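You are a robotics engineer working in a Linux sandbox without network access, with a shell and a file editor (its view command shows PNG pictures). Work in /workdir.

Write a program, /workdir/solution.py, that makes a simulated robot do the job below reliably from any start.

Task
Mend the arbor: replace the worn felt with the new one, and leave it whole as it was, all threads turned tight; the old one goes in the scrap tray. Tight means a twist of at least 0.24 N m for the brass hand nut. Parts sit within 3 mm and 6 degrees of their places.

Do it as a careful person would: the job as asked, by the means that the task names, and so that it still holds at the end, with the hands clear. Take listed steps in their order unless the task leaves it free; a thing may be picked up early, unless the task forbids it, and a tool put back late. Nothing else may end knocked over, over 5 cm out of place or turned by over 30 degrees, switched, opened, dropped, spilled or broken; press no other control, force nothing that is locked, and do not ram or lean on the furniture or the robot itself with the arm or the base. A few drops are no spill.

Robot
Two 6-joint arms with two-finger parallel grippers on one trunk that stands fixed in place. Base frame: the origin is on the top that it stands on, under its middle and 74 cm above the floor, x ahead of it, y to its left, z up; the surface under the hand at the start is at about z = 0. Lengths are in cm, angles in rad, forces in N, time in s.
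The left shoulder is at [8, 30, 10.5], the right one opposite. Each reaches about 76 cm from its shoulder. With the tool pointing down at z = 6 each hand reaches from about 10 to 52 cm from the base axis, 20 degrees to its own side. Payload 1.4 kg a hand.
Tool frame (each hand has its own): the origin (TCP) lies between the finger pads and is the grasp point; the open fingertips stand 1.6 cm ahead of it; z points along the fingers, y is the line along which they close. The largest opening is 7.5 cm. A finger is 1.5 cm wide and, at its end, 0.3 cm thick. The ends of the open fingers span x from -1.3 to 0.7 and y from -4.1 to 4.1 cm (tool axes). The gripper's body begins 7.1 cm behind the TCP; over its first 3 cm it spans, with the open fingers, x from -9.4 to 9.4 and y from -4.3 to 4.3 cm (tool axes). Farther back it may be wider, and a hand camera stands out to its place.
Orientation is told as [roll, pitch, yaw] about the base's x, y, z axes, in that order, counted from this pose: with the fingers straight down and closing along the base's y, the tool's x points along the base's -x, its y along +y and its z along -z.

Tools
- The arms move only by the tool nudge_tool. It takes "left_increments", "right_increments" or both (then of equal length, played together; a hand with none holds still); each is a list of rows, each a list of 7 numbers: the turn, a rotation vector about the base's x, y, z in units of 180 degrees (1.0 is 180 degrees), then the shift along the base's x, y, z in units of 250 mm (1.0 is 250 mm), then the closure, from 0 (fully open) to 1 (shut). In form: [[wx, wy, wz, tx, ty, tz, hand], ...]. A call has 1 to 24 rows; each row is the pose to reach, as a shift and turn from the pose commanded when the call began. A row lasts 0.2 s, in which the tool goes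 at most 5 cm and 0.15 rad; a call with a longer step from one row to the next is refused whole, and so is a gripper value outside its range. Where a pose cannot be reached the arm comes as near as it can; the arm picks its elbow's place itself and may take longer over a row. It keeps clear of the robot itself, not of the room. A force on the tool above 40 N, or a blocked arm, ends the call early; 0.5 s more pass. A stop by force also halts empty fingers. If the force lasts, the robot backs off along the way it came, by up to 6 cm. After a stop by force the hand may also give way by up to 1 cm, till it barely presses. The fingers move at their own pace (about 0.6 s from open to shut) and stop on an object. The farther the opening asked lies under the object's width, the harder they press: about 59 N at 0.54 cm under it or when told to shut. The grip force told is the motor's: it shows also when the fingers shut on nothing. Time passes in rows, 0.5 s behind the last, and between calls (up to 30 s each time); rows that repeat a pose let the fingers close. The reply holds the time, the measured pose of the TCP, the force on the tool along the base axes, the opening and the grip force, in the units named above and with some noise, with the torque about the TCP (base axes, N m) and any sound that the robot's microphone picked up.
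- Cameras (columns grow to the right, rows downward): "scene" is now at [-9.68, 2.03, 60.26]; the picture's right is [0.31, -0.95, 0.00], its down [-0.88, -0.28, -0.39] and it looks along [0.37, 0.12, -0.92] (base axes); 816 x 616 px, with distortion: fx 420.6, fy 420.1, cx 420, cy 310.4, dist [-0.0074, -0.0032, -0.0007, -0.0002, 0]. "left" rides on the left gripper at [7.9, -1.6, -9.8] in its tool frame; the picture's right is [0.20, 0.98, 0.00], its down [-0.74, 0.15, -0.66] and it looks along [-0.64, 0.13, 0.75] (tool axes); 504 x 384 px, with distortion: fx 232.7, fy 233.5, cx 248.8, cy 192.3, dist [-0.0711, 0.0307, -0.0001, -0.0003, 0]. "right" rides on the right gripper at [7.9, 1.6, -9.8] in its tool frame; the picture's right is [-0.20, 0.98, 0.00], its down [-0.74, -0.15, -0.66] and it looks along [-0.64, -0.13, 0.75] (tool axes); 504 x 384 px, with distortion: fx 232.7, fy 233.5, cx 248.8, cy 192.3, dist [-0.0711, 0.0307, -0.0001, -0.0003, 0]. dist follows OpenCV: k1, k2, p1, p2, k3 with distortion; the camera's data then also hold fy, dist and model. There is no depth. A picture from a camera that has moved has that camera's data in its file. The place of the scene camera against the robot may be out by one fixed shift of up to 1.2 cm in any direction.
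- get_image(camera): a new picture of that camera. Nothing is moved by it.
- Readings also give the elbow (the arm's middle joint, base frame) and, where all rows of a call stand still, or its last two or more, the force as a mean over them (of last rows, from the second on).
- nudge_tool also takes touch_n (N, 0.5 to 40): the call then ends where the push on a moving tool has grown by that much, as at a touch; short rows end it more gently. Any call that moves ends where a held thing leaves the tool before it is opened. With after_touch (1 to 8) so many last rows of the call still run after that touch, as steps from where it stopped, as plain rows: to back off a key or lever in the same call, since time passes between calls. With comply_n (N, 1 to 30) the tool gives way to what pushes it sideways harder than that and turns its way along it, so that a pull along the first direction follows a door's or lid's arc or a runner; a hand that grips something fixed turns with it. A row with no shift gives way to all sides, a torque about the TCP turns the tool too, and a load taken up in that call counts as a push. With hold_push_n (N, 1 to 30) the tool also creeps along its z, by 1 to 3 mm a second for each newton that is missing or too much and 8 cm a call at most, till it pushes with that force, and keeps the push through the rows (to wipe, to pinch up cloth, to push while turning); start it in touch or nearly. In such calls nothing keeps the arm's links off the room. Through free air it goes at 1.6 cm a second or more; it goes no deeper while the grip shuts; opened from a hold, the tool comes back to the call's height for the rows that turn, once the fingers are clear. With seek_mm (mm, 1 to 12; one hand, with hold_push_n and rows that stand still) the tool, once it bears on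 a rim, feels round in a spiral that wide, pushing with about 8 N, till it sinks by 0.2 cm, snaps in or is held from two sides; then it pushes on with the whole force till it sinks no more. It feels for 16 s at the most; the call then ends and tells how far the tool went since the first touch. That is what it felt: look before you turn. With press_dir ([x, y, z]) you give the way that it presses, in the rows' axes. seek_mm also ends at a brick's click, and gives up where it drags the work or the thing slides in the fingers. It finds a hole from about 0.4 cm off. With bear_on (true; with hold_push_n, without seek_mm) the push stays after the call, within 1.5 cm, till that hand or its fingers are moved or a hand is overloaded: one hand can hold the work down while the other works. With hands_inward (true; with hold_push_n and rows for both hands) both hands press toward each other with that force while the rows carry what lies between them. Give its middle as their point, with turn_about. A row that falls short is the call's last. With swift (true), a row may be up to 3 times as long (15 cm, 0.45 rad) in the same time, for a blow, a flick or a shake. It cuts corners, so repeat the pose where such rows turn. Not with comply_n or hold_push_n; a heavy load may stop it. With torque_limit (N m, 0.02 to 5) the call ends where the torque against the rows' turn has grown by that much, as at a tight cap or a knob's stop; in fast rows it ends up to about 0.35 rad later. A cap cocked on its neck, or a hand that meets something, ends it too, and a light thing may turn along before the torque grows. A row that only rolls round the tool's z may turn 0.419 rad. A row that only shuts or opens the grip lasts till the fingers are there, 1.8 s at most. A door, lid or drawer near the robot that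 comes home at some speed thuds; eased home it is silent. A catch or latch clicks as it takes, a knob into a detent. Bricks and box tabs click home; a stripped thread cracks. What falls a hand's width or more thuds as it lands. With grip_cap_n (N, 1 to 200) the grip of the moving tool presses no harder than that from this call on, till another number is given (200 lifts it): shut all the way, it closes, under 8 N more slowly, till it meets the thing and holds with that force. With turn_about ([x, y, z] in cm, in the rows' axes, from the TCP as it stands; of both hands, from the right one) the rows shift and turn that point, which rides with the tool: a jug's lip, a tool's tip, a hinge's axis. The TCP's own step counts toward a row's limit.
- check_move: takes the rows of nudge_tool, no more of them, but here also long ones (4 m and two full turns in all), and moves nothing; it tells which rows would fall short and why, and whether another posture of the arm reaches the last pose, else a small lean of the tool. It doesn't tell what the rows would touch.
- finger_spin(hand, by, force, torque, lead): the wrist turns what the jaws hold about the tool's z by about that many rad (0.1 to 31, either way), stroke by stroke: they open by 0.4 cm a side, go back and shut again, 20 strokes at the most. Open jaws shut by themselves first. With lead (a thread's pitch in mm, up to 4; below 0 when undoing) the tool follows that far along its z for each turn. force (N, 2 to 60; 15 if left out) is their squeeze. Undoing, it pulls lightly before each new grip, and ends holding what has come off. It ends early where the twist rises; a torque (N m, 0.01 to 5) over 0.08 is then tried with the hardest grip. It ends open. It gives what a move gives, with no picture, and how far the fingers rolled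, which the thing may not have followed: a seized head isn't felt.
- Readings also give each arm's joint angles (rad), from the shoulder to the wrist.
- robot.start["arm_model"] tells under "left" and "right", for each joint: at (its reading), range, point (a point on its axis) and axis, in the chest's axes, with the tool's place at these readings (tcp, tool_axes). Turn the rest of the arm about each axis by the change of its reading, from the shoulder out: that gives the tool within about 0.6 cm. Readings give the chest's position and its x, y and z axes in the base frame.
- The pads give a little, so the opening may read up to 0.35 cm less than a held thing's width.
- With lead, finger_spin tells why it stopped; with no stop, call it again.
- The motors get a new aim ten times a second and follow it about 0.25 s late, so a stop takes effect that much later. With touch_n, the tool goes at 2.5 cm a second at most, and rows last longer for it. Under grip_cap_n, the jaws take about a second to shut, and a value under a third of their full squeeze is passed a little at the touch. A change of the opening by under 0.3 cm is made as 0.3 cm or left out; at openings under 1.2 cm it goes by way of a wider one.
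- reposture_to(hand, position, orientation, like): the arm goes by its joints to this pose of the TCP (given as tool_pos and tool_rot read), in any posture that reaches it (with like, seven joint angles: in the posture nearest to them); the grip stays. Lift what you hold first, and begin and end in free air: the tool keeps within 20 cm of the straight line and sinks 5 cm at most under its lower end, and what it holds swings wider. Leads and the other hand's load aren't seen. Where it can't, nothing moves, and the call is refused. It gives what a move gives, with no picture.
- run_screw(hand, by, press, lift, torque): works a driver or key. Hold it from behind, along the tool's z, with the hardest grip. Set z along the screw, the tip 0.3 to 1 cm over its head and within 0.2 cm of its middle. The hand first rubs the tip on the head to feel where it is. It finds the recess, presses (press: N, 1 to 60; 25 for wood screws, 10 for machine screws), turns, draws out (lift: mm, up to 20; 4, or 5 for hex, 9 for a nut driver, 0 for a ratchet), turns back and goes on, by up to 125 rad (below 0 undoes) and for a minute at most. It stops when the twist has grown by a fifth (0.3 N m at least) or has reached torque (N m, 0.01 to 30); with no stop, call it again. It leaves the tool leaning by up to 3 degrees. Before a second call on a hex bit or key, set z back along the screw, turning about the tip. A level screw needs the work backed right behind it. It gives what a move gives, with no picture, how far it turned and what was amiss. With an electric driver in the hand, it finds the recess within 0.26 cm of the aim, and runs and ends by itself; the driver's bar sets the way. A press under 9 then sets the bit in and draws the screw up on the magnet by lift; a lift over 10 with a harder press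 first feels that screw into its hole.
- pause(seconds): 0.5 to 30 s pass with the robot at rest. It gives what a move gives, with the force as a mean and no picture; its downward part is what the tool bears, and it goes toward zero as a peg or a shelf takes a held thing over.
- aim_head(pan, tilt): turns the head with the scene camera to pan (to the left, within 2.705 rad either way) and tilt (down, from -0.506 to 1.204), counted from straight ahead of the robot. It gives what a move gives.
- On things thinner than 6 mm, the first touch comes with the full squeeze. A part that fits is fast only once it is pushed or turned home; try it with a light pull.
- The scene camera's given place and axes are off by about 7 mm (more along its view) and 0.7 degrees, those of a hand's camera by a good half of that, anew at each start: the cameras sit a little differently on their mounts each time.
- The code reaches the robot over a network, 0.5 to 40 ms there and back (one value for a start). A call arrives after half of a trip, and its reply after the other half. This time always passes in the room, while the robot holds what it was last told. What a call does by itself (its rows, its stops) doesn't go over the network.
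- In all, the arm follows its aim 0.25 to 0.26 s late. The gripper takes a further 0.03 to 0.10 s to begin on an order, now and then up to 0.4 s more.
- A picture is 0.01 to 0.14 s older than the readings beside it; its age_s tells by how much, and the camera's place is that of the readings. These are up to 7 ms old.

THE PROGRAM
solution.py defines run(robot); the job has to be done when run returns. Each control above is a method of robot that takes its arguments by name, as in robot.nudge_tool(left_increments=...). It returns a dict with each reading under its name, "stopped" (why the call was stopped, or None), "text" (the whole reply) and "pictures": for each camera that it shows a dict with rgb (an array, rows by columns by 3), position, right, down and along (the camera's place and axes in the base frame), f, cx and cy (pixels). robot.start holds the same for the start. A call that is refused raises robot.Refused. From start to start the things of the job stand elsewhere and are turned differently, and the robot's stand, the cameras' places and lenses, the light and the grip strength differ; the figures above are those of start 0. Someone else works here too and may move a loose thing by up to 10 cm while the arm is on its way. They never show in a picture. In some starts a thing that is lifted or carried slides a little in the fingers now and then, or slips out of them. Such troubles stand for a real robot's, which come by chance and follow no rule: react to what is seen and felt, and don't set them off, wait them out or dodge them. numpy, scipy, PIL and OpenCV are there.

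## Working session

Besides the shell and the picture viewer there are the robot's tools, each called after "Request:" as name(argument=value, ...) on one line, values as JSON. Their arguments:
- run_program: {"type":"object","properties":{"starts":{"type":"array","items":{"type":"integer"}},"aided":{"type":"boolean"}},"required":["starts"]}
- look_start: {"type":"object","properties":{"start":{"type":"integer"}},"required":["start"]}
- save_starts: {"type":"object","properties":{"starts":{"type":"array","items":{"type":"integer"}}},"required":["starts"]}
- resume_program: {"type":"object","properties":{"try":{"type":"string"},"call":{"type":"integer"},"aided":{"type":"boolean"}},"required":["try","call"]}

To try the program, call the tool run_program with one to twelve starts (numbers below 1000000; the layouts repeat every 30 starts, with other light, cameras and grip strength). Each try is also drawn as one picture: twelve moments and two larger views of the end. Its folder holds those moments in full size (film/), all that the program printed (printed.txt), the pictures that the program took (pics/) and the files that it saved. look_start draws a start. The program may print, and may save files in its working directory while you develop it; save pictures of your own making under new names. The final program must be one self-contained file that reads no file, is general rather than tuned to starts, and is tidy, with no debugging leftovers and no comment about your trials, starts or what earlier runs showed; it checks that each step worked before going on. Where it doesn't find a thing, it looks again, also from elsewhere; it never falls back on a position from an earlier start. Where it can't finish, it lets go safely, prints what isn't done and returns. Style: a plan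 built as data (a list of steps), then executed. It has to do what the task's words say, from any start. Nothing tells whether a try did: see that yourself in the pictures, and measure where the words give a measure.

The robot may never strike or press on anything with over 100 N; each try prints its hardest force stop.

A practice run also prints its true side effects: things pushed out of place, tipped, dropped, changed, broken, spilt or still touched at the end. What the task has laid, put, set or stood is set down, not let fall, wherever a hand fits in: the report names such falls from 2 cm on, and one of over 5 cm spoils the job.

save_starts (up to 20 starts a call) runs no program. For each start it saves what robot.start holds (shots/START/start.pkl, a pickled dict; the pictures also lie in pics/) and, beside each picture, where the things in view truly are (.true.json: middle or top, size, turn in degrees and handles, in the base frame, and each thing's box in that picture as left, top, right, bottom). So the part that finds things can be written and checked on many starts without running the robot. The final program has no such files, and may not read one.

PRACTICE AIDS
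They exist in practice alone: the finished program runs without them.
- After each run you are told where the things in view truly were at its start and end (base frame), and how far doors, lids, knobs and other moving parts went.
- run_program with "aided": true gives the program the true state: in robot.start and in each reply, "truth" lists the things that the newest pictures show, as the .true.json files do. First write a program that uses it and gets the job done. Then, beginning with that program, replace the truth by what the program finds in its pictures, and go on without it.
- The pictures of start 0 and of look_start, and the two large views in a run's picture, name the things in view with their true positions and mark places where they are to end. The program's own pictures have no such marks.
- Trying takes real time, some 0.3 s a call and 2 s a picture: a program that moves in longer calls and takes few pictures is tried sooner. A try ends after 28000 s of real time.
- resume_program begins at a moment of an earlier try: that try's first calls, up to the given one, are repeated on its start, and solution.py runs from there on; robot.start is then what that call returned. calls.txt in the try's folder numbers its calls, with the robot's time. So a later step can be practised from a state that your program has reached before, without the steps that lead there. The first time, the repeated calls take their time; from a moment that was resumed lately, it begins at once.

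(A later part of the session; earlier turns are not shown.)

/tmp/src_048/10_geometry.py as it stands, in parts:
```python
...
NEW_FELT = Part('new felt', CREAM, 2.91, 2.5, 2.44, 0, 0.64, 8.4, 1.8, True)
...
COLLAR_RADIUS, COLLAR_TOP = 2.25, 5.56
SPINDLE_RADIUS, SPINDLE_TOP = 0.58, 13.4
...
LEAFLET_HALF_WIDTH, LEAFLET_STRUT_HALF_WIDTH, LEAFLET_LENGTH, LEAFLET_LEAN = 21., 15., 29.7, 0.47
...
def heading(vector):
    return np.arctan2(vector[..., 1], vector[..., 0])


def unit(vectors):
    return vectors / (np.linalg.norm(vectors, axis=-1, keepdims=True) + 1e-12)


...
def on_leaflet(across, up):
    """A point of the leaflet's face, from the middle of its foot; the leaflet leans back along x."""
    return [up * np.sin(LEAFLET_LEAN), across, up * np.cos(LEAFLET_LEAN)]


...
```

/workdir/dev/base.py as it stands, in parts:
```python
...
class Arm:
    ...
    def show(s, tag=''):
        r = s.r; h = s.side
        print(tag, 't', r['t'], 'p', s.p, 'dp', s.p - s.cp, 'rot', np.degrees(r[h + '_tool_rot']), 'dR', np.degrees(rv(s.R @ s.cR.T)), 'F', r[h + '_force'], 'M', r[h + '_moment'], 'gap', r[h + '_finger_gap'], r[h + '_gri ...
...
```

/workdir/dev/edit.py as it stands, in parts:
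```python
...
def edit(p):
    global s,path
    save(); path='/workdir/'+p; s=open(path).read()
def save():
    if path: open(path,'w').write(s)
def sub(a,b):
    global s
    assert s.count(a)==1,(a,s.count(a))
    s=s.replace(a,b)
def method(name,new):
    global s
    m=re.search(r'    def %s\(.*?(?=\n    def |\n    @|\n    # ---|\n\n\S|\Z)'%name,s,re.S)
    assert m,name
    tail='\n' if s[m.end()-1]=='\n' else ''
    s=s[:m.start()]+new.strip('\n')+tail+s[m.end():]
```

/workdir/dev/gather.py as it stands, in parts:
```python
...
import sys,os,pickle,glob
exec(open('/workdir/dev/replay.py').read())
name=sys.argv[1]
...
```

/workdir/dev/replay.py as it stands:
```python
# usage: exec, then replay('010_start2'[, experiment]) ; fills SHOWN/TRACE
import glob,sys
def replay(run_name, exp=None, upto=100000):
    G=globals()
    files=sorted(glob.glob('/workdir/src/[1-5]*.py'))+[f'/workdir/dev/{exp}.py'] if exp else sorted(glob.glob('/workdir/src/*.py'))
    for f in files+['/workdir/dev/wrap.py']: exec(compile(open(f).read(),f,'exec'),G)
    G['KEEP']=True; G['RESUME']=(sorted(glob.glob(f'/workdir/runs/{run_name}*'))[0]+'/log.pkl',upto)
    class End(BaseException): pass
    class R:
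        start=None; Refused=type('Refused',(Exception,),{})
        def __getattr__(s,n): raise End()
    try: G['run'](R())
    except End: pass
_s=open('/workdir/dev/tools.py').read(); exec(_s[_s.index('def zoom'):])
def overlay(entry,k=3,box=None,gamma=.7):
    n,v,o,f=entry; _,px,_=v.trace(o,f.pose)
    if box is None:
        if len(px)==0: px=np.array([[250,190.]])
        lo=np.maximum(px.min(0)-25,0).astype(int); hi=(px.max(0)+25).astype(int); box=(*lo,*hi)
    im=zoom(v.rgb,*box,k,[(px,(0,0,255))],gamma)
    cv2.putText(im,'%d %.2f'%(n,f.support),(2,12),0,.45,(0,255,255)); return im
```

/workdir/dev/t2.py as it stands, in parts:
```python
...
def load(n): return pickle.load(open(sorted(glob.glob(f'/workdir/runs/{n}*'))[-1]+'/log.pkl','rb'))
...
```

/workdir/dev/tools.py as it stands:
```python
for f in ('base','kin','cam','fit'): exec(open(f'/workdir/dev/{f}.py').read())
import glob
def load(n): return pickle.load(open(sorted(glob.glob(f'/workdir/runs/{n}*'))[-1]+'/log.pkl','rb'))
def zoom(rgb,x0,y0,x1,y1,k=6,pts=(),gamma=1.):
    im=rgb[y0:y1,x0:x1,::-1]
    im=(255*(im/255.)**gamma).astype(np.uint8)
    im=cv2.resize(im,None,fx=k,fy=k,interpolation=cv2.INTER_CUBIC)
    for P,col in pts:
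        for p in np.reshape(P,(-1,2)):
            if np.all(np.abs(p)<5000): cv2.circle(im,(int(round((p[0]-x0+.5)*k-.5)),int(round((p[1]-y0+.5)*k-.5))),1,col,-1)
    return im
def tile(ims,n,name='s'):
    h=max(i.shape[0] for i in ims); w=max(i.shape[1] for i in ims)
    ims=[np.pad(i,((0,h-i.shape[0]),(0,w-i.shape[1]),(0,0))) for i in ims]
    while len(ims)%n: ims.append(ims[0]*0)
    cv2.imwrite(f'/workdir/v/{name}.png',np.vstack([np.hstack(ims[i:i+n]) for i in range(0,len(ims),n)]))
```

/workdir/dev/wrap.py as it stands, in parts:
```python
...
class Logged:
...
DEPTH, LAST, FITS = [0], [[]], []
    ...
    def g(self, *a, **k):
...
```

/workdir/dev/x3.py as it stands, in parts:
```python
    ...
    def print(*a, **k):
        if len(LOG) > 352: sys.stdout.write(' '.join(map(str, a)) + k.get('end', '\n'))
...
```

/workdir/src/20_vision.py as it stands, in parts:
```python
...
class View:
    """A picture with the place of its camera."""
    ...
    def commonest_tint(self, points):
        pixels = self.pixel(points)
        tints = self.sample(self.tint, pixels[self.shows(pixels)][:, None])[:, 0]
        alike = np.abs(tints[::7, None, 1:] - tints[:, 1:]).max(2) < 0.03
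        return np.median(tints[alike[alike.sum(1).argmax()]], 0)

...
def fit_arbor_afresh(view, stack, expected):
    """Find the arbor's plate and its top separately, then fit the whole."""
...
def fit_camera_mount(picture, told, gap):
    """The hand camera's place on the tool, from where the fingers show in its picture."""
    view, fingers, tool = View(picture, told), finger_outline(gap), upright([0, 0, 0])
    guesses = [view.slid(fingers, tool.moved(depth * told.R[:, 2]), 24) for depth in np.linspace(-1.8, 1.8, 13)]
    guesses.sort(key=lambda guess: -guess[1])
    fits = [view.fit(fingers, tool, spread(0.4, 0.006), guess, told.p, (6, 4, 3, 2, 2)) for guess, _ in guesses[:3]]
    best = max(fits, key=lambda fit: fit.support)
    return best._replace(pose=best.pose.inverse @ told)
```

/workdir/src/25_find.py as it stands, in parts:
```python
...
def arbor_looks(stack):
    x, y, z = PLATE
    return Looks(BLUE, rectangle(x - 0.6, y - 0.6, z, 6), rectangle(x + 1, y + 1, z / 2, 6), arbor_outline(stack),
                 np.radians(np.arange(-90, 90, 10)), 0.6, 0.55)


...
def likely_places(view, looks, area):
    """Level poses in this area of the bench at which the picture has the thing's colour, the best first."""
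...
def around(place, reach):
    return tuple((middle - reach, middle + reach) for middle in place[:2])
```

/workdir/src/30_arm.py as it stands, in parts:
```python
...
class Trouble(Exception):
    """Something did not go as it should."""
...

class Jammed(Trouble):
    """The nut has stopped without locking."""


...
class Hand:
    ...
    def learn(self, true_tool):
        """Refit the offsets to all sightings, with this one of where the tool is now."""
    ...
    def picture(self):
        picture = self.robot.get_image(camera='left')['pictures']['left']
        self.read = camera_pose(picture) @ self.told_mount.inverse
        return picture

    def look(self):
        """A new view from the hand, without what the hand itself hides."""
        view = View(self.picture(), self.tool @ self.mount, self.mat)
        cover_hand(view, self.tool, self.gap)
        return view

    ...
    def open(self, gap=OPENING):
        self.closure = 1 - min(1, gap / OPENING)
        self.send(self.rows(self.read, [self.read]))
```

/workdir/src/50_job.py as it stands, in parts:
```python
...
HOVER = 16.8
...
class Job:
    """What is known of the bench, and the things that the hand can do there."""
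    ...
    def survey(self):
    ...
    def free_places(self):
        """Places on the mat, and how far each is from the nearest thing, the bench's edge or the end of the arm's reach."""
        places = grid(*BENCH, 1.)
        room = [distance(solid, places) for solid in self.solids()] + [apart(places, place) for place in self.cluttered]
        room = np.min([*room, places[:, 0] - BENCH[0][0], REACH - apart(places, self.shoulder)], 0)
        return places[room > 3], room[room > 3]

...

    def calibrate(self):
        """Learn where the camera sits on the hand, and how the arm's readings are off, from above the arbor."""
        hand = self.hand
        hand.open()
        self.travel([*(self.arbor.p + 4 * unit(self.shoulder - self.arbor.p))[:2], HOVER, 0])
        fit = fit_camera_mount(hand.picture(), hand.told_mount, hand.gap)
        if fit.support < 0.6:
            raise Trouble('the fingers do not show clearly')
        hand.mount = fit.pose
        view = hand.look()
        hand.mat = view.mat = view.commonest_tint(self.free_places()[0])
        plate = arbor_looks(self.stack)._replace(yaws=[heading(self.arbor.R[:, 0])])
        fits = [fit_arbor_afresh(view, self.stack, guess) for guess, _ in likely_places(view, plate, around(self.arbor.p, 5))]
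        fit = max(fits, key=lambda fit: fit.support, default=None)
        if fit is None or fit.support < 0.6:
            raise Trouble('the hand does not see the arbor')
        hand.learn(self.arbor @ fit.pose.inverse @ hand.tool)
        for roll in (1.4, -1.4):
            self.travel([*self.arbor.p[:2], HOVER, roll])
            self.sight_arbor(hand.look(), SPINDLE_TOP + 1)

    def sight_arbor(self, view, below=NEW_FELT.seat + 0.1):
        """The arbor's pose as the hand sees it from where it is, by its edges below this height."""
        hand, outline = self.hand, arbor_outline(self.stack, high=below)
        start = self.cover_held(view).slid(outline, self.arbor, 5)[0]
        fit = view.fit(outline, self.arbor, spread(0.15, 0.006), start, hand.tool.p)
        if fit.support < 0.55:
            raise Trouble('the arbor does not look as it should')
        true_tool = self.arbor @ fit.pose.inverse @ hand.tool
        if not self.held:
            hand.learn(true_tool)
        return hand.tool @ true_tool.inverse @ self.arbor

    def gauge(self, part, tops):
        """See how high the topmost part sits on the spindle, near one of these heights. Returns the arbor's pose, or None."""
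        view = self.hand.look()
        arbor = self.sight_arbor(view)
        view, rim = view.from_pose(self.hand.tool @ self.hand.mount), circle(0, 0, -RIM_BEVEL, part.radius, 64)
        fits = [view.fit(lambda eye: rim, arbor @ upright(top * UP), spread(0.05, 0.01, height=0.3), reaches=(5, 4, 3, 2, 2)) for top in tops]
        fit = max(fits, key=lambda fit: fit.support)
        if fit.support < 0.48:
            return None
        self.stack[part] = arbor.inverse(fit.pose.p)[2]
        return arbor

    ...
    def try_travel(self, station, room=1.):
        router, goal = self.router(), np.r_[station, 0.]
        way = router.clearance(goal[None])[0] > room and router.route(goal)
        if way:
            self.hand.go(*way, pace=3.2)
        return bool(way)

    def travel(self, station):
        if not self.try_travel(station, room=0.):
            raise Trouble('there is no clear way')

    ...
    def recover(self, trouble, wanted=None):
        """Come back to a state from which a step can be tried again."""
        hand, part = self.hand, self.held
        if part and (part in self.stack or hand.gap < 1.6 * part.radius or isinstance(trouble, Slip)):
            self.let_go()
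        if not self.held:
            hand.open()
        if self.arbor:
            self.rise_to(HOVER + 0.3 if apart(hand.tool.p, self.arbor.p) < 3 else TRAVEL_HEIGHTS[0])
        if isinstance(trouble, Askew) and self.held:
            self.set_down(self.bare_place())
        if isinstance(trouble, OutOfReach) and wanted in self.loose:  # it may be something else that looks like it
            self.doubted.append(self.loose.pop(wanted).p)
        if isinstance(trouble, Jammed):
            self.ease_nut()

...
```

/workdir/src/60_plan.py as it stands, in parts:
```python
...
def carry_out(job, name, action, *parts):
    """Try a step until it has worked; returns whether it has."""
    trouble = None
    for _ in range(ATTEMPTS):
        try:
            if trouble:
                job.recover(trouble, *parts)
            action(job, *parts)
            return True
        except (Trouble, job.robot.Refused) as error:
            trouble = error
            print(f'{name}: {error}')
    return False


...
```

```bash
cd /workdir; for r in 044_start15 050_start17 050_start28 044_start4; do echo == $r; grep -B7 -A4 -E " arbor \[.*\[\(0\.6[0-9], [0-9]+\)\] tool" runs/$r/trace.txt | cut -c1-170 | head -14; done
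```

```text
== 044_start15
   #171 t307 n1 d [0. 0. 0.] w0.00 -> [18.21  6.87 15.33] yaw-1.002 F [0.2, -0.3, -0.4] Mz 0.01 gap 7.12
  #172 t309 n1 d [0. 0. 0.] w0.00 -> [18.24  6.88 15.33] yaw-1.002 F [-0.5, 0.1, -0.1] Mz -0.03 gap 7.5
  #173 t310 n2 d [-0.01  0.01  1.87] w-0.00 -> [18.15  6.97 17.22] yaw-1.002 F [-2.4, 4.2, -2.1] Mz -0.02 gap 7.5
on_spindle new felt
 travel (18.93,6.85,17.10,0)
   #174 t311 n1 d [ 0.36 -0.93 -0.03] w-0.00 -> [18.57  6.   17.29] yaw-1.003 F [-0.7, -0.9, 0.2] Mz 0.06 gap 7.5
   #175 pic left [('new f', [19.0, 7.0, 9.7], 0)]
   arbor [0.04 0.02 0.02] tilt[ 0.1 -0.1] [(0.61, 194)] tool [19.03  6.74 17.14]
  gauge 10.91 (0.98, 64) of 18
on_spindle = True
take_off new felt
  #176 t312 n1 d [0. 0. 0.] w0.00 -> [18.54  6.   17.3 ] yaw-1.003 F [-0.2, 2.3, -0.8] Mz -0.01 gap 7.5
== 050_start17
   #155 t282 n1 d [0. 0. 0.] w0.00 -> [18.8   6.66 11.31] yaw-1.085 F [0.6, -1.1, 1.1] Mz -0.01 gap 7.1
  #156 t284 n1 d [0. 0. 0.] w0.00 -> [18.75  6.73 11.19] yaw-1.086 F [0.3, -1.3, 0.6] Mz 0.0 gap 7.51
  #157 t285 n7 d [-0.02  0.04  6.07] w0.00 -> [18.8   6.85 17.23] yaw-1.084 F [-0.6, 1.7, -1.6] Mz -0.01 gap 7.51
on_spindle new felt
 travel (19.02,6.99,17.10,0)
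   #158 t286 n1 d [ 0.15 -0.34  0.02] w0.00 -> [18.96  6.46 17.31] yaw-1.079 F [-1.3, 2.3, -1.6] Mz -0.04 gap 7.51
   #159 pic left [('new f', [19.0, 7.0, 9.7], 0)]
   arbor [-0.02 -0.01 -0.02] tilt[ 0.1 -0. ] [(0.62, 194)] tool [18.97  6.96 17.14]
  gauge 10.97 (0.98, 64) of 18
on_spindle = True
take_off new felt
  #160 t287 n1 d [0. 0. 0.] w0.00 -> [18.96  6.46 17.31] yaw-1.079 F [0.1, 1.4, -1.0] Mz -0.01 gap 7.51
--
   #181 t318 n1 d [0. 0. 0.] w0.00 -> [18.9   6.55 12.36] yaw-1.084 F [0.3, -0.7, 0.8] Mz 0.0 gap 7.22
== 050_start28
   #146 t260 n1 d [0. 0. 0.] w0.00 -> [19.56  8.54 16.84] yaw-1.034 F [0.9, -0.2, 0.1] Mz -0.01 gap 7.1
  #147 t260 n1 d [0. 0. 0.] w0.00 -> [19.55  8.58 16.87] yaw-1.033 F [0.0, 1.3, -1.5] Mz 0.06 gap 7.49
  #148 t261 n1 d [-0.    0.    0.27] w-0.00 -> [19.59  8.6  17.01] yaw-1.033 F [-0.4, 0.1, -1.0] Mz 0.01 gap 7.49
on_spindle worn felt
 travel (19.09,6.83,17.10,0)
   #149 t262 n1 d [ 0.4  -0.07  0.11] w-0.00 -> [19.92  8.55 17.16] yaw-1.031 F [2.0, -4.7, 2.4] Mz 0.02 gap 7.49
   #150 pic left
   arbor [ 0.1  -0.01  0.02] tilt[-0.1  0. ] [(0.62, 190)] tool [19.12  6.9  17.15]
  gauge 10.88 (0.8, 64) of 18
on_spindle = True
take_off worn felt
  #151 t263 n1 d [0. 0. 0.] w0.00 -> [19.91  8.54 17.16] yaw-1.032 F [0.3, -1.1, -0.5] Mz 0.03 gap 7.49
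== 044_start4
   #133 t245 n1 d [0. 0. 0.] w0.00 -> [19.36  8.35 13.97] yaw-1.023 F [-0.4, 0.8, -1.3] Mz -0.04 gap 7.08
  #134 t246 n1 d [0. 0. 0.] w0.00 -> [19.36  8.36 13.97] yaw-1.023 F [-0.2, 0.9, -1.2] Mz 0.0 gap 7.48
  #135 t248 n4 d [-0.    0.01  3.26] w0.00 -> [19.48  8.33 17.1 ] yaw-1.021 F [-0.3, 1.0, -2.4] Mz -0.03 gap 7.48
on_spindle worn felt
 travel (18.98,6.86,17.10,0)
   #136 t249 n1 d [-0.04  0.06  0.13] w-0.00 -> [19.35  8.36 17.23] yaw-1.021 F [-1.7, 3.8, -4.6] Mz -0.08 gap 7.48
   #137 pic left
   arbor [-0.18 -0.03 -0.03] tilt[0.2 0. ] [(0.64, 190)] tool [18.83  6.89 17.08]
  gauge 10.97 (0.89, 64) of 18
on_spindle = True
take_off worn felt
  #138 t250 n1 d [0. 0. 0.] w0.00 -> [19.37  8.36 17.23] yaw-1.021 F [0.4, -0.2, -0.4] Mz -0.06 gap 7.48
--
   #180 t311 n1 d [0. 0. 0.] w0.00 -> [19.32  8.57 12.17] yaw-1.023 F [-0.6, -0.6, 0.0] Mz 0.01 gap 7.08
```

```bash
cd /workdir; cp -r src /tmp/src_052; cat dev/edit.py; cat > /tmp/cal.py <<'E'
import sys,glob
exec(open('/workdir/dev/replay.py').read())
out=[]
for d in sorted(glob.glob('/workdir/runs/04[49]_*')+glob.glob('/workdir/runs/050_*'))[int(sys.argv[1])::4]:
    import io,contextlib
    with contextlib.redirect_stdout(io.StringIO()):
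        replay(d.split('/')[-1]+'/',upto=6) if False else replay(d.split('/')[-1],upto=7)
    big=[f for f in FITS]
    fing=max([f[0] for (n,v,o,r),f in zip(SHOWN,FITS) if 'finger_outline' in o.__qualname__] or [0])
    arb=[f[0] for (n,v,o,r),f in zip(SHOWN,FITS) if 'arbor_outline' in o.__qualname__ and v.rgb.shape[1]<600]
    sc={q:max([f[0] for (n,v,o,r),f in zip(SHOWN,FITS) if q in o.__qualname__ and v.rgb.shape[1]>600] or [0]) for q in ('mast','arbor','tray','<lambda>')}
    print(d.split('/')[-1],'fingers',fing,'arbor',max(arb or [0]),sc)
E
for k in 0 1 2 3; do python3 /tmp/cal.py $k > /tmp/cal$k.txt 2>&1 & done; wait; cat /tmp/cal?.txt | sort -k3,3n | cut -c1-130 | head -6; echo; cat /tmp/cal?.txt | sort -k5,5n | cut -c1-130 | head -6; cat /tmp/cal?.txt | wc -l; nproc
```

```text
import re
s=None; path=None
def edit(p):
    global s,path
    save(); path='/workdir/'+p; s=open(path).read()
def save():
    if path: open(path,'w').write(s)
def sub(a,b):
    global s
    assert s.count(a)==1,(a,s.count(a))
    s=s.replace(a,b)
def method(name,new):
    global s
    m=re.search(r'    def %s\(.*?(?=\n    def |\n    @|\n    # ---|\n\n\S|\Z)'%name,s,re.S)
    assert m,name
    tail='\n' if s[m.end()-1]=='\n' else ''
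    s=s[:m.start()]+new.strip('\n')+tail+s[m.end():]
050_start29 fingers 0.85 arbor 0.87 {'mast': 0.96, 'arbor': 0.86, 'tray': 0.75, '<lambda>': 0.93}
050_start28 fingers 0.87 arbor 0.87 {'mast': 0.96, 'arbor': 0.84, 'tray': 0.93, '<lambda>': 0.96}
050_start9 fingers 0.88 arbor 0.9 {'mast': 0.94, 'arbor': 0.82, 'tray': 0.9, '<lambda>': 0.94}
044_start12 fingers 0.89 arbor 0.85 {'mast': 0.96, 'arbor': 0.83, 'tray': 1.0, '<lambda>': 0.96}
044_start9 fingers 0.89 arbor 0.91 {'mast': 0.94, 'arbor': 0.82, 'tray': 0.9, '<lambda>': 0.94}
049_start26 fingers 0.89 arbor 0.86 {'mast': 0.96, 'arbor': 0.84, 'tray': 0.75, '<lambda>': 0.95}

049_start8 fingers 0.9 arbor 0.83 {'mast': 0.91, 'arbor': 0.8, 'tray': 0.81, '<lambda>': 0.89}
050_start8 fingers 0.9 arbor 0.83 {'mast': 0.91, 'arbor': 0.8, 'tray': 0.81, '<lambda>': 0.89}
044_start10 fingers 0.93 arbor 0.84 {'mast': 0.91, 'arbor': 0.84, 'tray': 0.99, '<lambda>': 0.92}
044_start12 fingers 0.89 arbor 0.85 {'mast': 0.96, 'arbor': 0.83, 'tray': 1.0, '<lambda>': 0.96}
044_start14 fingers 0.91 arbor 0.85 {'mast': 0.91, 'arbor': 0.86, 'tray': 0.75, '<lambda>': 0.9}
044_start5 fingers 0.9 arbor 0.85 {'mast': 0.89, 'arbor': 0.87, 'tray': 0.75, '<lambda>': 0.97}
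36
2
```

```bash
cd /workdir; ls shots | sort -n | tr '\n' ' '; ls dev; ls runs | sed 's/.*start//' | sort -n | uniq -c | awk '{printf "%s:%s ", $2, $1}'
```

```text
0 1 2 3 4 5 6 7 8 9 10 11 12 13 14 15 16 17 18 19 20 21 22 23 24 25 26 27 28 29 30 31 32 33 34 35 36 37 38 39 a1.py
a2.py
a3.py
a4.py
a5.py
a6.py
a7.py
a8.py
a9.py
arborfit.py
base.py
build.sh
cam.py
collect.py
e1.py
e2.py
e3.py
e4.py
e5.py
e6.py
e7.py
e8.py
edit.py
exp.sh
fingerfit.py
fingers.pkl
fit.py
gather.py
geo.py
kin.py
offs.py
replay.py
resume.sh
sheet.py
sweep.pkl
sweep.py
t2.py
tight.py
tools.py
turns.py
vset.py
wrap.py
x1.py
x10.py
x11.py
x1b.py
x2.py
x3.py
x4.py
x6.py
x7.py
x8.py
x9.py
xlib.py
xs.py
yaws.py
0:3 1:4 2:24 3:6 4:8 5:4 6:5 7:2 8:4 9:3 10:7 11:7 12:8 13:6 14:3 15:8 16:8 17:7 18:6 19:7 20:6 21:4 22:4 23:4 24:2 25:2 26:2 27:3 28:2 29:2 30:1 31:1 32:1 33:1 34:1 35:1 36:1 37:1 38:1 39:1 40:1 41:1 
```

```bash
cd /workdir; python3 - <<'E'
exec(open('dev/edit.py').read())
edit('src/30_arm.py')
sub('''class Jammed(Trouble):''','''class Unseen(Askew):
    """The hand's camera does not show the arbor where it should be."""


class Jammed(Trouble):''')
edit('src/50_job.py')
method('calibrate','''
    def calibrate(self):
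        """Learn where the camera sits on the hand, and how the arm's readings are off, from above the arbor."""
        self.hand.open()
        toward = unit(self.shoulder - self.arbor.p)
        stations = [[*(self.arbor.p + back * toward)[:2], HOVER, roll] for back, roll in ((4, 0), (2, 0.7), (2, -0.7), (0, 0))]
        if not any(self.try_travel(station, room=0.) and self.first_sighting() for station in stations):
            raise Trouble('the hand does not see its fingers and the arbor')
        for roll in (1.4, -1.4):
            self.travel([*self.arbor.p[:2], HOVER, roll])
            self.sight_arbor(self.hand.look(), SPINDLE_TOP + 1)

    def first_sighting(self):
        """Find the fingers and the arbor in the hand's picture, with no earlier sighting to go by; returns whether both show."""
        hand = self.hand
        fingers = fit_camera_mount(hand.picture(), hand.told_mount, hand.gap)
        if fingers.support < 0.6:
            return False
        hand.mount = fingers.pose
        view = hand.look()
        hand.mat = view.mat = view.commonest_tint(self.free_places()[0])
        plate = arbor_looks(self.stack)._replace(yaws=[heading(self.arbor.R[:, 0])])
        fits = [fit_arbor_afresh(view, self.stack, guess) for guess, _ in likely_places(view, plate, around(self.arbor.p, 5))]
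        fit = max(fits, key=lambda fit: fit.support, default=None)
        if fit is None or fit.support < 0.6:
            return False
        hand.sightings.clear()
        hand.learn(self.arbor @ fit.pose.inverse @ hand.tool)
        return True
''')
sub("raise Trouble('the arbor does not look as it should')","raise Unseen('the arbor does not look as it should')")
sub("        arbor = self.sight_arbor(view)\n        view, rim","        arbor = self.sight_arbor(view) if self.stack else self.sight_arbor(view, COLLAR_TOP)\n        view, rim")
sub('''        if isinstance(trouble, Jammed):
''','''        if isinstance(trouble, Unseen):
            self.calibrate()
        if isinstance(trouble, Jammed):
''')
edit('src/60_plan.py')
sub("except (Trouble, job.robot.Refused) as error:","except (Trouble, ValueError, job.robot.Refused) as error:")
save()
E
dev/build.sh; python3 /tmp/rp.py 050_start28 152 8
```

```text
1735 solution.py
e 34, in call
    assert s.old[len(LOG)][0] == name, (len(LOG), name, s.old[len(LOG)][0]); r = s.old[len(LOG)][2]
           ^^^^^^^^^^^^^^^^^^^^^^^^^^
AssertionError: (89, 'nudge_tool', 'get_image')

calls 89 real 6 cpu 7 troubles []
 turn_nut 3.20
   #86 t180 n23 d [-0.68 -0.35  0.39] w-3.07 -> [19.52  8.31 15.08] yaw0.566 F [2.3, -3.5, 1.7] Mz -0.02 gap 3.46
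 nut_comes_off
   #87 t181 n4 d [ 0.01 -0.01  1.17] w0.00 -> [19.34  8.52 15.54] yaw0.567 F [-1.7, 0.4, -2.7] Mz -0.04 gap 3.46
   #88 t182 n3 d [-0.01  0.01 -1.2 ] w0.00 -> [19.45  8.57 16.63] yaw0.564 F [2.9, -4.9, 2.1] Mz 0.0 gap 3.46
 nut_comes_off = False
 regrip_nut -1.60
Traceback (most recent call last):
  File "/workdir/dev/wrap.py", line 95, in run
    _run(Logged(robot))
    ~~~~^^^^^^^^^^^^^^^
  File "/workdir/src/60_plan.py", line 38, in run
    if not carry_out
```

Request:
save_starts(starts=[1000,1001,1002,1003,1004,1005,1006,1007,1008,1009,1010,1011,1012,1013,1014,1015,1016,1017,1018,1019])

```text
shots/1000: start.pkl, pics/000_scene.true.json, pics/000_right.true.json, pics/000_left.true.json
shots/1001: start.pkl, pics/000_scene.true.json, pics/000_right.true.json, pics/000_left.true.json
shots/1002: start.pkl, pics/000_scene.true.json, pics/000_right.true.json, pics/000_left.true.json
shots/1003: start.pkl, pics/000_scene.true.json, pics/000_right.true.json, pics/000_left.true.json
shots/1004: start.pkl, pics/000_scene.true.json, pics/000_right.true.json, pics/000_left.true.json
shots/1005: start.pkl, pics/000_scene.true.json, pics/000_right.true.json, pics/000_left.true.json
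shots/1006: start.pkl, pics/000_scene.true.json, pics/000_right.true.json, pics/000_left.true.json
shots/1007: start.pkl, pics/000_scene.true.json, pics/000_right.true.json, pics/000_left.true.json
shots/1008: start.pkl, pics/000_scene.true.json, pics/000_right.true.json, pics/000_left.true.json
shots/1009: start.pkl, pics/000_scene.true.json, pics/000_right.true.json, pics/000_left.true.json
shots/1010: start.pkl, pics/000_scene.true.json, pics/000_right.true.json, pics/000_left.true.json
shots/1011: start.pkl, pics/000_scene.true.json, pics/000_right.true.json, pics/000_left.true.json
shots/1012: start.pkl, pics/000_scene.true.json, pics/000_right.true.json, pics/000_left.true.json
shots/1013: start.pkl, pics/000_scene.true.json, pics/000_right.true.json, pics/000_left.true.json
shots/1014: start.pkl, pics/000_scene.true.json, pics/000_right.true.json, pics/000_left.true.json
shots/1015: start.pkl, pics/000_scene.true.json, pics/000_right.true.json, pics/000_left.true.json
shots/1016: start.pkl, pics/000_scene.true.json, pics/000_right.true.json, pics/000_left.true.json
shots/1017: start.pkl, pics/000_scene.true.json, pics/000_right.true.json, pics/000_left.true.json
shots/1018: start.pkl, pics/000_scene.true.json, pics/000_right.true.json, pics/000_left.true.json
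shots/1019: start.pkl, pics/000_scene.true.json, pics/000_right.true.json, pics/000_left.true.json
```

Request:
save_starts(starts=[1020,1021,1022,1023,1024,1025,1026,1027,1028,1029,1030,1031,1032,1033,1034,1035,1036,1037,1038,1039])

```text
shots/1020: start.pkl, pics/000_scene.true.json, pics/000_right.true.json, pics/000_left.true.json
shots/1021: start.pkl, pics/000_scene.true.json, pics/000_right.true.json, pics/000_left.true.json
shots/1022: start.pkl, pics/000_scene.true.json, pics/000_right.true.json, pics/000_left.true.json
shots/1023: start.pkl, pics/000_scene.true.json, pics/000_right.true.json, pics/000_left.true.json
shots/1024: start.pkl, pics/000_scene.true.json, pics/000_right.true.json, pics/000_left.true.json
shots/1025: start.pkl, pics/000_scene.true.json, pics/000_right.true.json, pics/000_left.true.json
shots/1026: start.pkl, pics/000_scene.true.json, pics/000_right.true.json, pics/000_left.true.json
shots/1027: start.pkl, pics/000_scene.true.json, pics/000_right.true.json, pics/000_left.true.json
shots/1028: start.pkl, pics/000_scene.true.json, pics/000_right.true.json, pics/000_left.true.json
shots/1029: start.pkl, pics/000_scene.true.json, pics/000_right.true.json, pics/000_left.true.json
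shots/1030: start.pkl, pics/000_scene.true.json, pics/000_right.true.json, pics/000_left.true.json
shots/1031: start.pkl, pics/000_scene.true.json, pics/000_right.true.json, pics/000_left.true.json
shots/1032: start.pkl, pics/000_scene.true.json, pics/000_right.true.json, pics/000_left.true.json
shots/1033: start.pkl, pics/000_scene.true.json, pics/000_right.true.json, pics/000_left.true.json
shots/1034: start.pkl, pics/000_scene.true.json, pics/000_right.true.json, pics/000_left.true.json
shots/1035: start.pkl, pics/000_scene.true.json, pics/000_right.true.json, pics/000_left.true.json
shots/1036: start.pkl, pics/000_scene.true.json, pics/000_right.true.json, pics/000_left.true.json
shots/1037: start.pkl, pics/000_scene.true.json, pics/000_right.true.json, pics/000_left.true.json
shots/1038: start.pkl, pics/000_scene.true.json, pics/000_right.true.json, pics/000_left.true.json
shots/1039: start.pkl, pics/000_scene.true.json, pics/000_right.true.json, pics/000_left.true.json
```

Request:
save_starts(starts=[1040,1041,1042,1043,1044,1045,1046,1047,1048,1049,1050,1051,1052,1053,1054,1055,1056,1057,1058,1059])

```text
shots/1040: start.pkl, pics/000_scene.true.json, pics/000_right.true.json, pics/000_left.true.json
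shots/1041: start.pkl, pics/000_scene.true.json, pics/000_right.true.json, pics/000_left.true.json
shots/1042: start.pkl, pics/000_scene.true.json, pics/000_right.true.json, pics/000_left.true.json
shots/1043: start.pkl, pics/000_scene.true.json, pics/000_right.true.json, pics/000_left.true.json
shots/1044: start.pkl, pics/000_scene.true.json, pics/000_right.true.json, pics/000_left.true.json
shots/1045: start.pkl, pics/000_scene.true.json, pics/000_right.true.json, pics/000_left.true.json
shots/1046: start.pkl, pics/000_scene.true.json, pics/000_right.true.json, pics/000_left.true.json
shots/1047: start.pkl, pics/000_scene.true.json, pics/000_right.true.json, pics/000_left.true.json
shots/1048: start.pkl, pics/000_scene.true.json, pics/000_right.true.json, pics/000_left.true.json
shots/1049: start.pkl, pics/000_scene.true.json, pics/000_right.true.json, pics/000_left.true.json
shots/1050: start.pkl, pics/000_scene.true.json, pics/000_right.true.json, pics/000_left.true.json
shots/1051: start.pkl, pics/000_scene.true.json, pics/000_right.true.json, pics/000_left.true.json
shots/1052: start.pkl, pics/000_scene.true.json, pics/000_right.true.json, pics/000_left.true.json
shots/1053: start.pkl, pics/000_scene.true.json, pics/000_right.true.json, pics/000_left.true.json
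shots/1054: start.pkl, pics/000_scene.true.json, pics/000_right.true.json, pics/000_left.true.json
shots/1055: start.pkl, pics/000_scene.true.json, pics/000_right.true.json, pics/000_left.true.json
shots/1056: start.pkl, pics/000_scene.true.json, pics/000_right.true.json, pics/000_left.true.json
shots/1057: start.pkl, pics/000_scene.true.json, pics/000_right.true.json, pics/000_left.true.json
shots/1058: start.pkl, pics/000_scene.true.json, pics/000_right.true.json, pics/000_left.true.json
shots/1059: start.pkl, pics/000_scene.true.json, pics/000_right.true.json, pics/000_left.true.json
```

```bash
cd /workdir; cat > /tmp/sv.py <<'E'
import sys,glob,pickle,json,time
G={}
for f in sorted(glob.glob('/workdir/src/*.py')): exec(compile(open(f).read(),f,'exec'),globals())
np.set_printoptions(precision=2,suppress=True)
FITS=[]
_fit=View.fit
def lf(self,o,*a,**k):
    r=_fit(self,o,*a,**k); FITS.append((o.__qualname__,r.support)); return r
View.fit=lf
class Moved(BaseException): pass
for n in sys.argv[1:]:
    st=pickle.load(open(f'/workdir/shots/{n}/start.pkl','rb'))
    tr=json.load(open(f'/workdir/shots/{n}/pics/000_scene.true.json'))
    tr=tr if isinstance(tr,list) else tr.get('things',tr)
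    class R:
        start=st
        def get_image(s,camera): return st
        def aim_head(s,**k): raise Moved()
    FITS.clear()
    job=Job(R())
    try: job.survey()
    except Moved: print(n,'NOT FOUND',FITS); continue
    T={t['name']:t for t in tr if abs(t.get('centre',[0,0])[1])<45}
    def e(p,name): return np.hypot(*(p[:2]-T[name]['centre'][:2])) if name in T else -1
    lp=job.leaflet(on_leaflet(0,LEAFLET_LENGTH/2))
    fing=fit_camera_mount(st['pictures']['left'],job.hand.told_mount,job.hand.gap).support
    sup={q:round(max([s for o,s in FITS if q in o] or [0]),2) for q in ('mast','arbor','tray','<lambda>')}
    print(n,'arbor %.2f tray %.2f leaflet %.2f'%(np.hypot(*(job.arbor.p[:2]-[19,7])),np.hypot(*(job.tray.p[:2]-[15,-10])),e(lp,'leaflet')),'felt %.2f'%(e(job.loose[NEW_FELT].p,'new felt') if NEW_FELT in job.loose else 99),'fing %.2f'%fing,*sup.values(),'mean %d'%st['pictures']['scene']['rgb'].mean(),'%d'%st['pictures']['left']['rgb'].mean())
E
python3 /tmp/sv.py $(seq 1000 1029) > /tmp/sv0.txt 2>&1 & python3 /tmp/sv.py $(seq 1030 1059) > /tmp/sv1.txt 2>&1; wait; cat /tmp/sv[01].txt | cut -c1-200
```

```text
1000 arbor 0.00 tray 0.16 leaflet 2.54 felt 0.18 fing 0.98 0.91 0.87 0.85 0.98 mean 99 78
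1001 arbor 0.11 tray 0.32 leaflet 3.29 felt 0.34 fing 0.95 0.91 0.87 0.75 0.96 mean 115 88
1002 arbor 0.42 tray 0.55 leaflet 3.85 felt 1.13 fing 0.98 0.64 0.63 0.93 0.98 mean 99 73
1003 arbor 0.22 tray 0.09 leaflet 2.57 felt 0.22 fing 0.96 0.94 0.85 0.81 0.96 mean 99 111
1004 arbor 0.29 tray 0.39 leaflet 2.03 felt 0.54 fing 0.98 0.7 0.85 1.0 0.98 mean 95 90
1005 arbor 0.37 tray 0.47 leaflet 3.39 felt 1.31 fing 0.99 0.77 0.77 0.99 0.99 mean 133 88
1006 arbor 0.19 tray 0.46 leaflet 2.54 felt 0.42 fing 0.94 0.94 0.79 0.76 0.97 mean 89 77
1007 arbor 0.05 tray 0.27 leaflet 2.37 felt 0.30 fing 0.98 0.91 0.81 0.75 0.98 mean 111 102
1008 arbor 0.16 tray 0.47 leaflet 3.51 felt 0.64 fing 0.94 0.94 0.79 0.95 0.94 mean 128 96
1009 arbor 0.37 tray 0.56 leaflet 2.63 felt 0.36 fing 0.99 0.89 0.83 1.0 0.99 mean 85 101
1010 arbor 0.23 tray 0.46 leaflet 3.56 felt 0.17 fing 0.98 0.94 0.77 1.0 0.98 mean 107 86
1011 arbor 0.23 tray 0.11 leaflet 2.56 felt 0.32 fing 0.97 0.94 0.79 0.75 0.97 mean 110 85
1012 arbor 0.10 tray 0.30 leaflet 2.59 felt 0.14 fing 0.96 0.91 0.87 0.93 0.96 mean 120 105
1013 arbor 0.08 tray 0.37 leaflet 2.84 felt 0.14 fing 0.95 0.87 0.84 0.86 0.95 mean 94 86
1014 arbor 0.15 tray 0.35 leaflet 3.59 felt 0.87 fing 0.96 0.98 0.87 1.0 0.99 mean 107 89
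1015 arbor 0.40 tray 0.56 leaflet 2.13 felt 0.64 fing 0.98 0.94 0.79 0.85 0.98 mean 133 116
1016 arbor 0.29 tray 0.43 leaflet 1.95 felt 0.35 fing 0.97 0.87 0.85 0.75 0.97 mean 92 80
1017 arbor 0.12 tray 0.28 leaflet 3.53 felt 0.37 fing 1.00 0.94 0.81 0.75 1.0 mean 109 86
1018 arbor 0.08 tray 0.20 leaflet 2.75 felt 0.10 fing 0.98 0.89 0.84 0.75 0.98 mean 119 99
1019 arbor 0.08 tray 0.47 leaflet 3.47 felt 0.28 fing 0.94 0.89 0.82 0.97 0.94 mean 135 88
1020 arbor 0.20 tray 0.42 leaflet 2.20 felt 0.33 fing 0.96 0.91 0.85 0.75 0.96 mean 119 106
1021 arbor 0.16 tray 0.31 leaflet 1.68 felt 0.23 fing 0.98 0.87 0.86 0.75 0.98 mean 100 90
1022 arbor 0.04 tray 0.24 leaflet 1.94 felt 0.26 fing 0.98 0.96 0.85 0.75 0.98 mean 126 106
1023 arbor 0.16 tray 0.52 leaflet 3.44 felt 0.44 fing 0.97 0.89 0.73 0.95 0.97 mean 98 85
1024 arbor 0.08 tray 0.21 leaflet 2.46 felt 0.08 fing 0.96 0.91 0.86 0.75 0.97 mean 118 101
1025 arbor 0.16 tray 0.42 leaflet 3.61 felt 1.27 fing 0.97 0.96 0.86 0.99 0.97 mean 121 89
1026 arbor 0.36 tray 0.55 leaflet 2.65 felt 0.63 fing 0.97 0.96 0.84 0.76 0.98 mean 79 80
1027 arbor 0.07 tray 0.35 leaflet 2.73 felt 0.23 fing 0.89 0.91 0.77 0.75 0.89 mean 112 98
1028 arbor 0.12 tray 0.19 leaflet 2.55 felt 0.07 fing 0.86 0.94 0.82 1.0 0.94 mean 101 77
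1029 arbor 0.19 tray 0.17 leaflet 1.53 felt 0.27 fing 0.96 0.91 0.87 0.77 1.0 mean 93 89
1030 arbor 0.08 tray 0.39 leaflet 2.42 felt 0.73 fing 0.98 0.96 0.85 0.99 0.98 mean 108 123
1031 arbor 0.45 tray 0.56 leaflet 2.57 felt 0.68 fing 0.95 0.87 0.87 0.78 0.95 mean 114 95
1032 arbor 0.21 tray 0.07 leaflet 2.71 felt 0.34 fing 0.86 0.98 0.86 0.75 0.93 mean 118 29
1033 arbor 0.14 tray 0.24 leaflet 1.59 felt 0.15 fing 0.98 0.91 0.85 0.99 0.98 mean 114 83
1034 arbor 0.08 tray 0.44 leaflet 1.79 felt 0.11 fing 0.96 0.89 0.84 0.92 0.96 mean 110 98
1035 arbor 0.13 tray 0.63 leaflet 1.36 felt 0.35 fing 0.97 0.83 0.83 0.99 0.97 mean 131 90
1036 arbor 0.16 tray 0.47 leaflet 3.53 felt 0.75 fing 0.94 0.89 0.83 0.99 0.96 mean 96 84
1037 arbor 0.10 tray 0.47 leaflet 2.35 felt 0.52 fing 0.98 0.83 0.81 0.98 0.98 mean 111 91
1038 arbor 0.04 tray 0.23 leaflet 2.74 felt 0.22 fing 0.93 0.91 0.83 0.75 0.93 mean 52 100
1039 arbor 0.19 tray 0.44 leaflet 2.41 felt 0.21 fing 0.99 0.94 0.82 0.97 0.99 mean 98 83
1040 arbor 0.04 tray 0.19 leaflet 2.78 felt 0.08 fing 0.98 0.94 0.85 0.75 0.98 mean 100 83
1041 arbor 0.06 tray 0.18 leaflet 2.29 felt 0.16 fing 0.98 0.96 0.86 0.75 0.98 mean 110 99
1042 arbor 0.04 tray 0.24 leaflet 2.24 felt 0.10 fing 0.97 0.91 0.85 0.99 0.97 mean 119 110
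1043 arbor 0.28 tray 0.51 leaflet 3.77 felt 0.75 fing 0.96 0.96 0.81 0.97 0.96 mean 107 97
1044 arbor 0.06 tray 0.38 leaflet 2.56 felt 0.25 fing 0.97 0.94 0.85 0.94 0.98 mean 106 82
1045 arbor 0.37 tray 0.42 leaflet 2.03 felt 0.68 fing 0.96 0.96 0.83 0.97 0.96 mean 129 116
1046 arbor 0.09 tray 0.14 leaflet 1.80 felt 0.21 fing 0.98 0.94 0.81 0.75 0.98 mean 98 97
1047 arbor 0.53 tray 1.02 leaflet 2.44 felt 0.51 fing 0.98 0.64 0.81 0.95 0.98 mean 115 111
1048 arbor 0.22 tray 0.58 leaflet 2.32 felt 0.61 fing 0.90 0.87 0.8 0.75 0.94 mean 100 82
1049 arbor 0.18 tray 0.36 leaflet 2.95 felt 0.18 fing 0.96 0.89 0.87 0.75 0.96 mean 94 103
1050 arbor 0.09 tray 0.32 leaflet 2.34 felt 0.30 fing 0.98 0.91 0.84 0.99 0.98 mean 125 112
1051 arbor 0.17 tray 0.11 leaflet 2.70 felt 0.31 fing 0.98 0.96 0.84 0.75 0.98 mean 91 90
1052 arbor 0.08 tray 0.23 leaflet 2.29 felt 0.39 fing 0.98 0.94 0.86 0.75 0.98 mean 97 89
1053 arbor 0.20 tray 0.48 leaflet 2.54 felt 0.47 fing 0.98 0.98 0.78 0.99 0.98 mean 118 95
1054 arbor 0.30 tray 0.19 leaflet 2.48 felt 0.55 fing 0.97 0.94 0.85 1.0 0.97 mean 110 91
1055 arbor 0.07 tray 0.15 leaflet 2.78 felt 0.13 fing 0.97 0.91 0.86 0.75 0.99 mean 128 94
1056 arbor 0.28 tray 0.49 leaflet 3.74 felt 0.73 fing 0.98 0.96 0.88 0.75 0.98 mean 114 95
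1057 arbor 0.38 tray 0.04 leaflet 3.30 felt 0.57 fing 0.88 0.96 0.81 0.75 0.89 mean 127 90
1058 arbor 0.24 tray 0.10 leaflet 2.45 felt 0.37 fing 0.84 0.96 0.86 0.91 0.93 mean 110 88
1059 arbor 0.24 tray 0.43 leaflet 3.40 felt 0.80 fing 0.94 0.94 0.84 0.99 0.94 mean 88 93
```

```bash
cd /workdir; cat > /tmp/q.py <<'E'
import glob,pickle,numpy as np,cv2,sys
rows=[]
for d in glob.glob('/workdir/shots/*'):
    n=int(d.split('/')[-1]); st=pickle.load(open(d+'/start.pkl','rb')); r=[n]
    for c in ('left','scene'):
        im=st['pictures'][c]['rgb'].astype(np.float32); g=im.mean(2)
        hp=g-cv2.GaussianBlur(g,(0,0),1.5); noise=np.median(np.abs(hp))*1.48
        gb=cv2.GaussianBlur(g,(0,0),.6); g1=np.hypot(cv2.Sobel(gb,5,1,0),cv2.Sobel(gb,5,0,1)); gb=cv2.GaussianBlur(g,(0,0),2.5); g2=np.hypot(cv2.Sobel(gb,5,1,0),cv2.Sobel(gb,5,0,1))
        m=im.reshape(-1,3).mean(0)
        r+=[g.mean(),100*noise/g.mean(),np.percentile(g1,99.5)/np.percentile(g2,99.5),100*(im.max(2)>250).mean(),np.log(m[0]/m[2])]
    rows.append(r)
rows=np.array(rows); np.set_printoptions(precision=2,suppress=True,linewidth=200)
print(len(rows))
for k,name in enumerate(['L mean','L noise','L sharp','L sat','L r/b','S mean','S noise','S sharp','S sat','S r/b'],1):
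    o=rows[np.argsort(rows[:,k])]
    f=lambda a:' '.join('%d:%.2f'%(x[0],x[k]) for x in a)
    print(name,'|',f(o[:5]),'| med %.2f |'%np.median(rows[:,k]),f(o[-5:]))
E
python3 /tmp/q.py; python3 - <<'E'
import pickle,numpy as np,cv2
ims=[]
for n in (1032,1002,1038,1030):
    st=pickle.load(open(f'/workdir/shots/{n}/start.pkl','rb'))
    ims.append(np.vstack([st['pictures']['left']['rgb'][:,:,::-1][::1][:, :504],cv2.resize(st['pictures']['scene']['rgb'][:,:,::-1],(504,380))]))
cv2.imwrite('/workdir/v/ext.png',cv2.resize(np.hstack(ims),None,fx=.7,fy=.7,interpolation=cv2.INTER_AREA))
E
```

```text
100
L mean | 1032:29.09 2:63.36 36:68.89 14:72.17 1002:73.74 | med 90.99 | 1050:112.36 1015:116.37 1045:116.75 29:118.17 1030:123.74
L noise | 1015:0.75 17:0.80 4:0.83 3:0.87 1009:0.91 | med 1.58 | 1016:2.79 23:2.79 1048:3.00 20:3.07 1032:5.86
L sharp | 1004:1.66 24:1.83 1045:1.83 1034:1.89 10:1.91 | med 2.25 | 1052:2.74 1013:2.77 1049:2.78 1043:2.80 27:2.81
L sat | 1039:0.00 1040:0.00 39:0.00 1024:0.00 8:0.00 | med 0.00 | 29:3.72 1030:4.52 1042:4.91 1003:5.61 1047:7.17
L r/b | 1013:-0.15 1017:-0.14 1020:-0.14 1045:-0.13 1046:-0.10 | med 0.04 | 18:0.17 2:0.17 1059:0.19 20:0.19 1047:0.22
S mean | 1038:52.90 36:77.58 1026:79.93 1009:85.70 1059:88.42 | med 108.15 | 1045:129.14 1035:131.97 1005:133.59 1015:133.85 1019:135.27
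S noise | 9:0.65 1057:0.67 1045:0.71 1033:0.72 34:0.77 | med 1.29 | 31:2.44 24:2.54 1059:2.90 36:2.97 1038:3.99
S sharp | 1010:2.28 1027:2.32 1002:2.35 1047:2.36 1059:2.36 | med 2.72 | 17:3.04 31:3.06 13:3.06 38:3.07 14:3.10
S sat | 1040:0.00 1009:0.00 1046:0.00 23:0.00 33:0.00 | med 0.01 | 1032:4.00 1033:5.02 1042:5.23 1015:6.58 1005:6.75
S r/b | 1030:-0.18 1053:-0.13 1045:-0.10 1020:-0.10 1002:-0.09 | med 0.02 | 36:0.15 20:0.15 15:0.18 18:0.18 2:0.19
```

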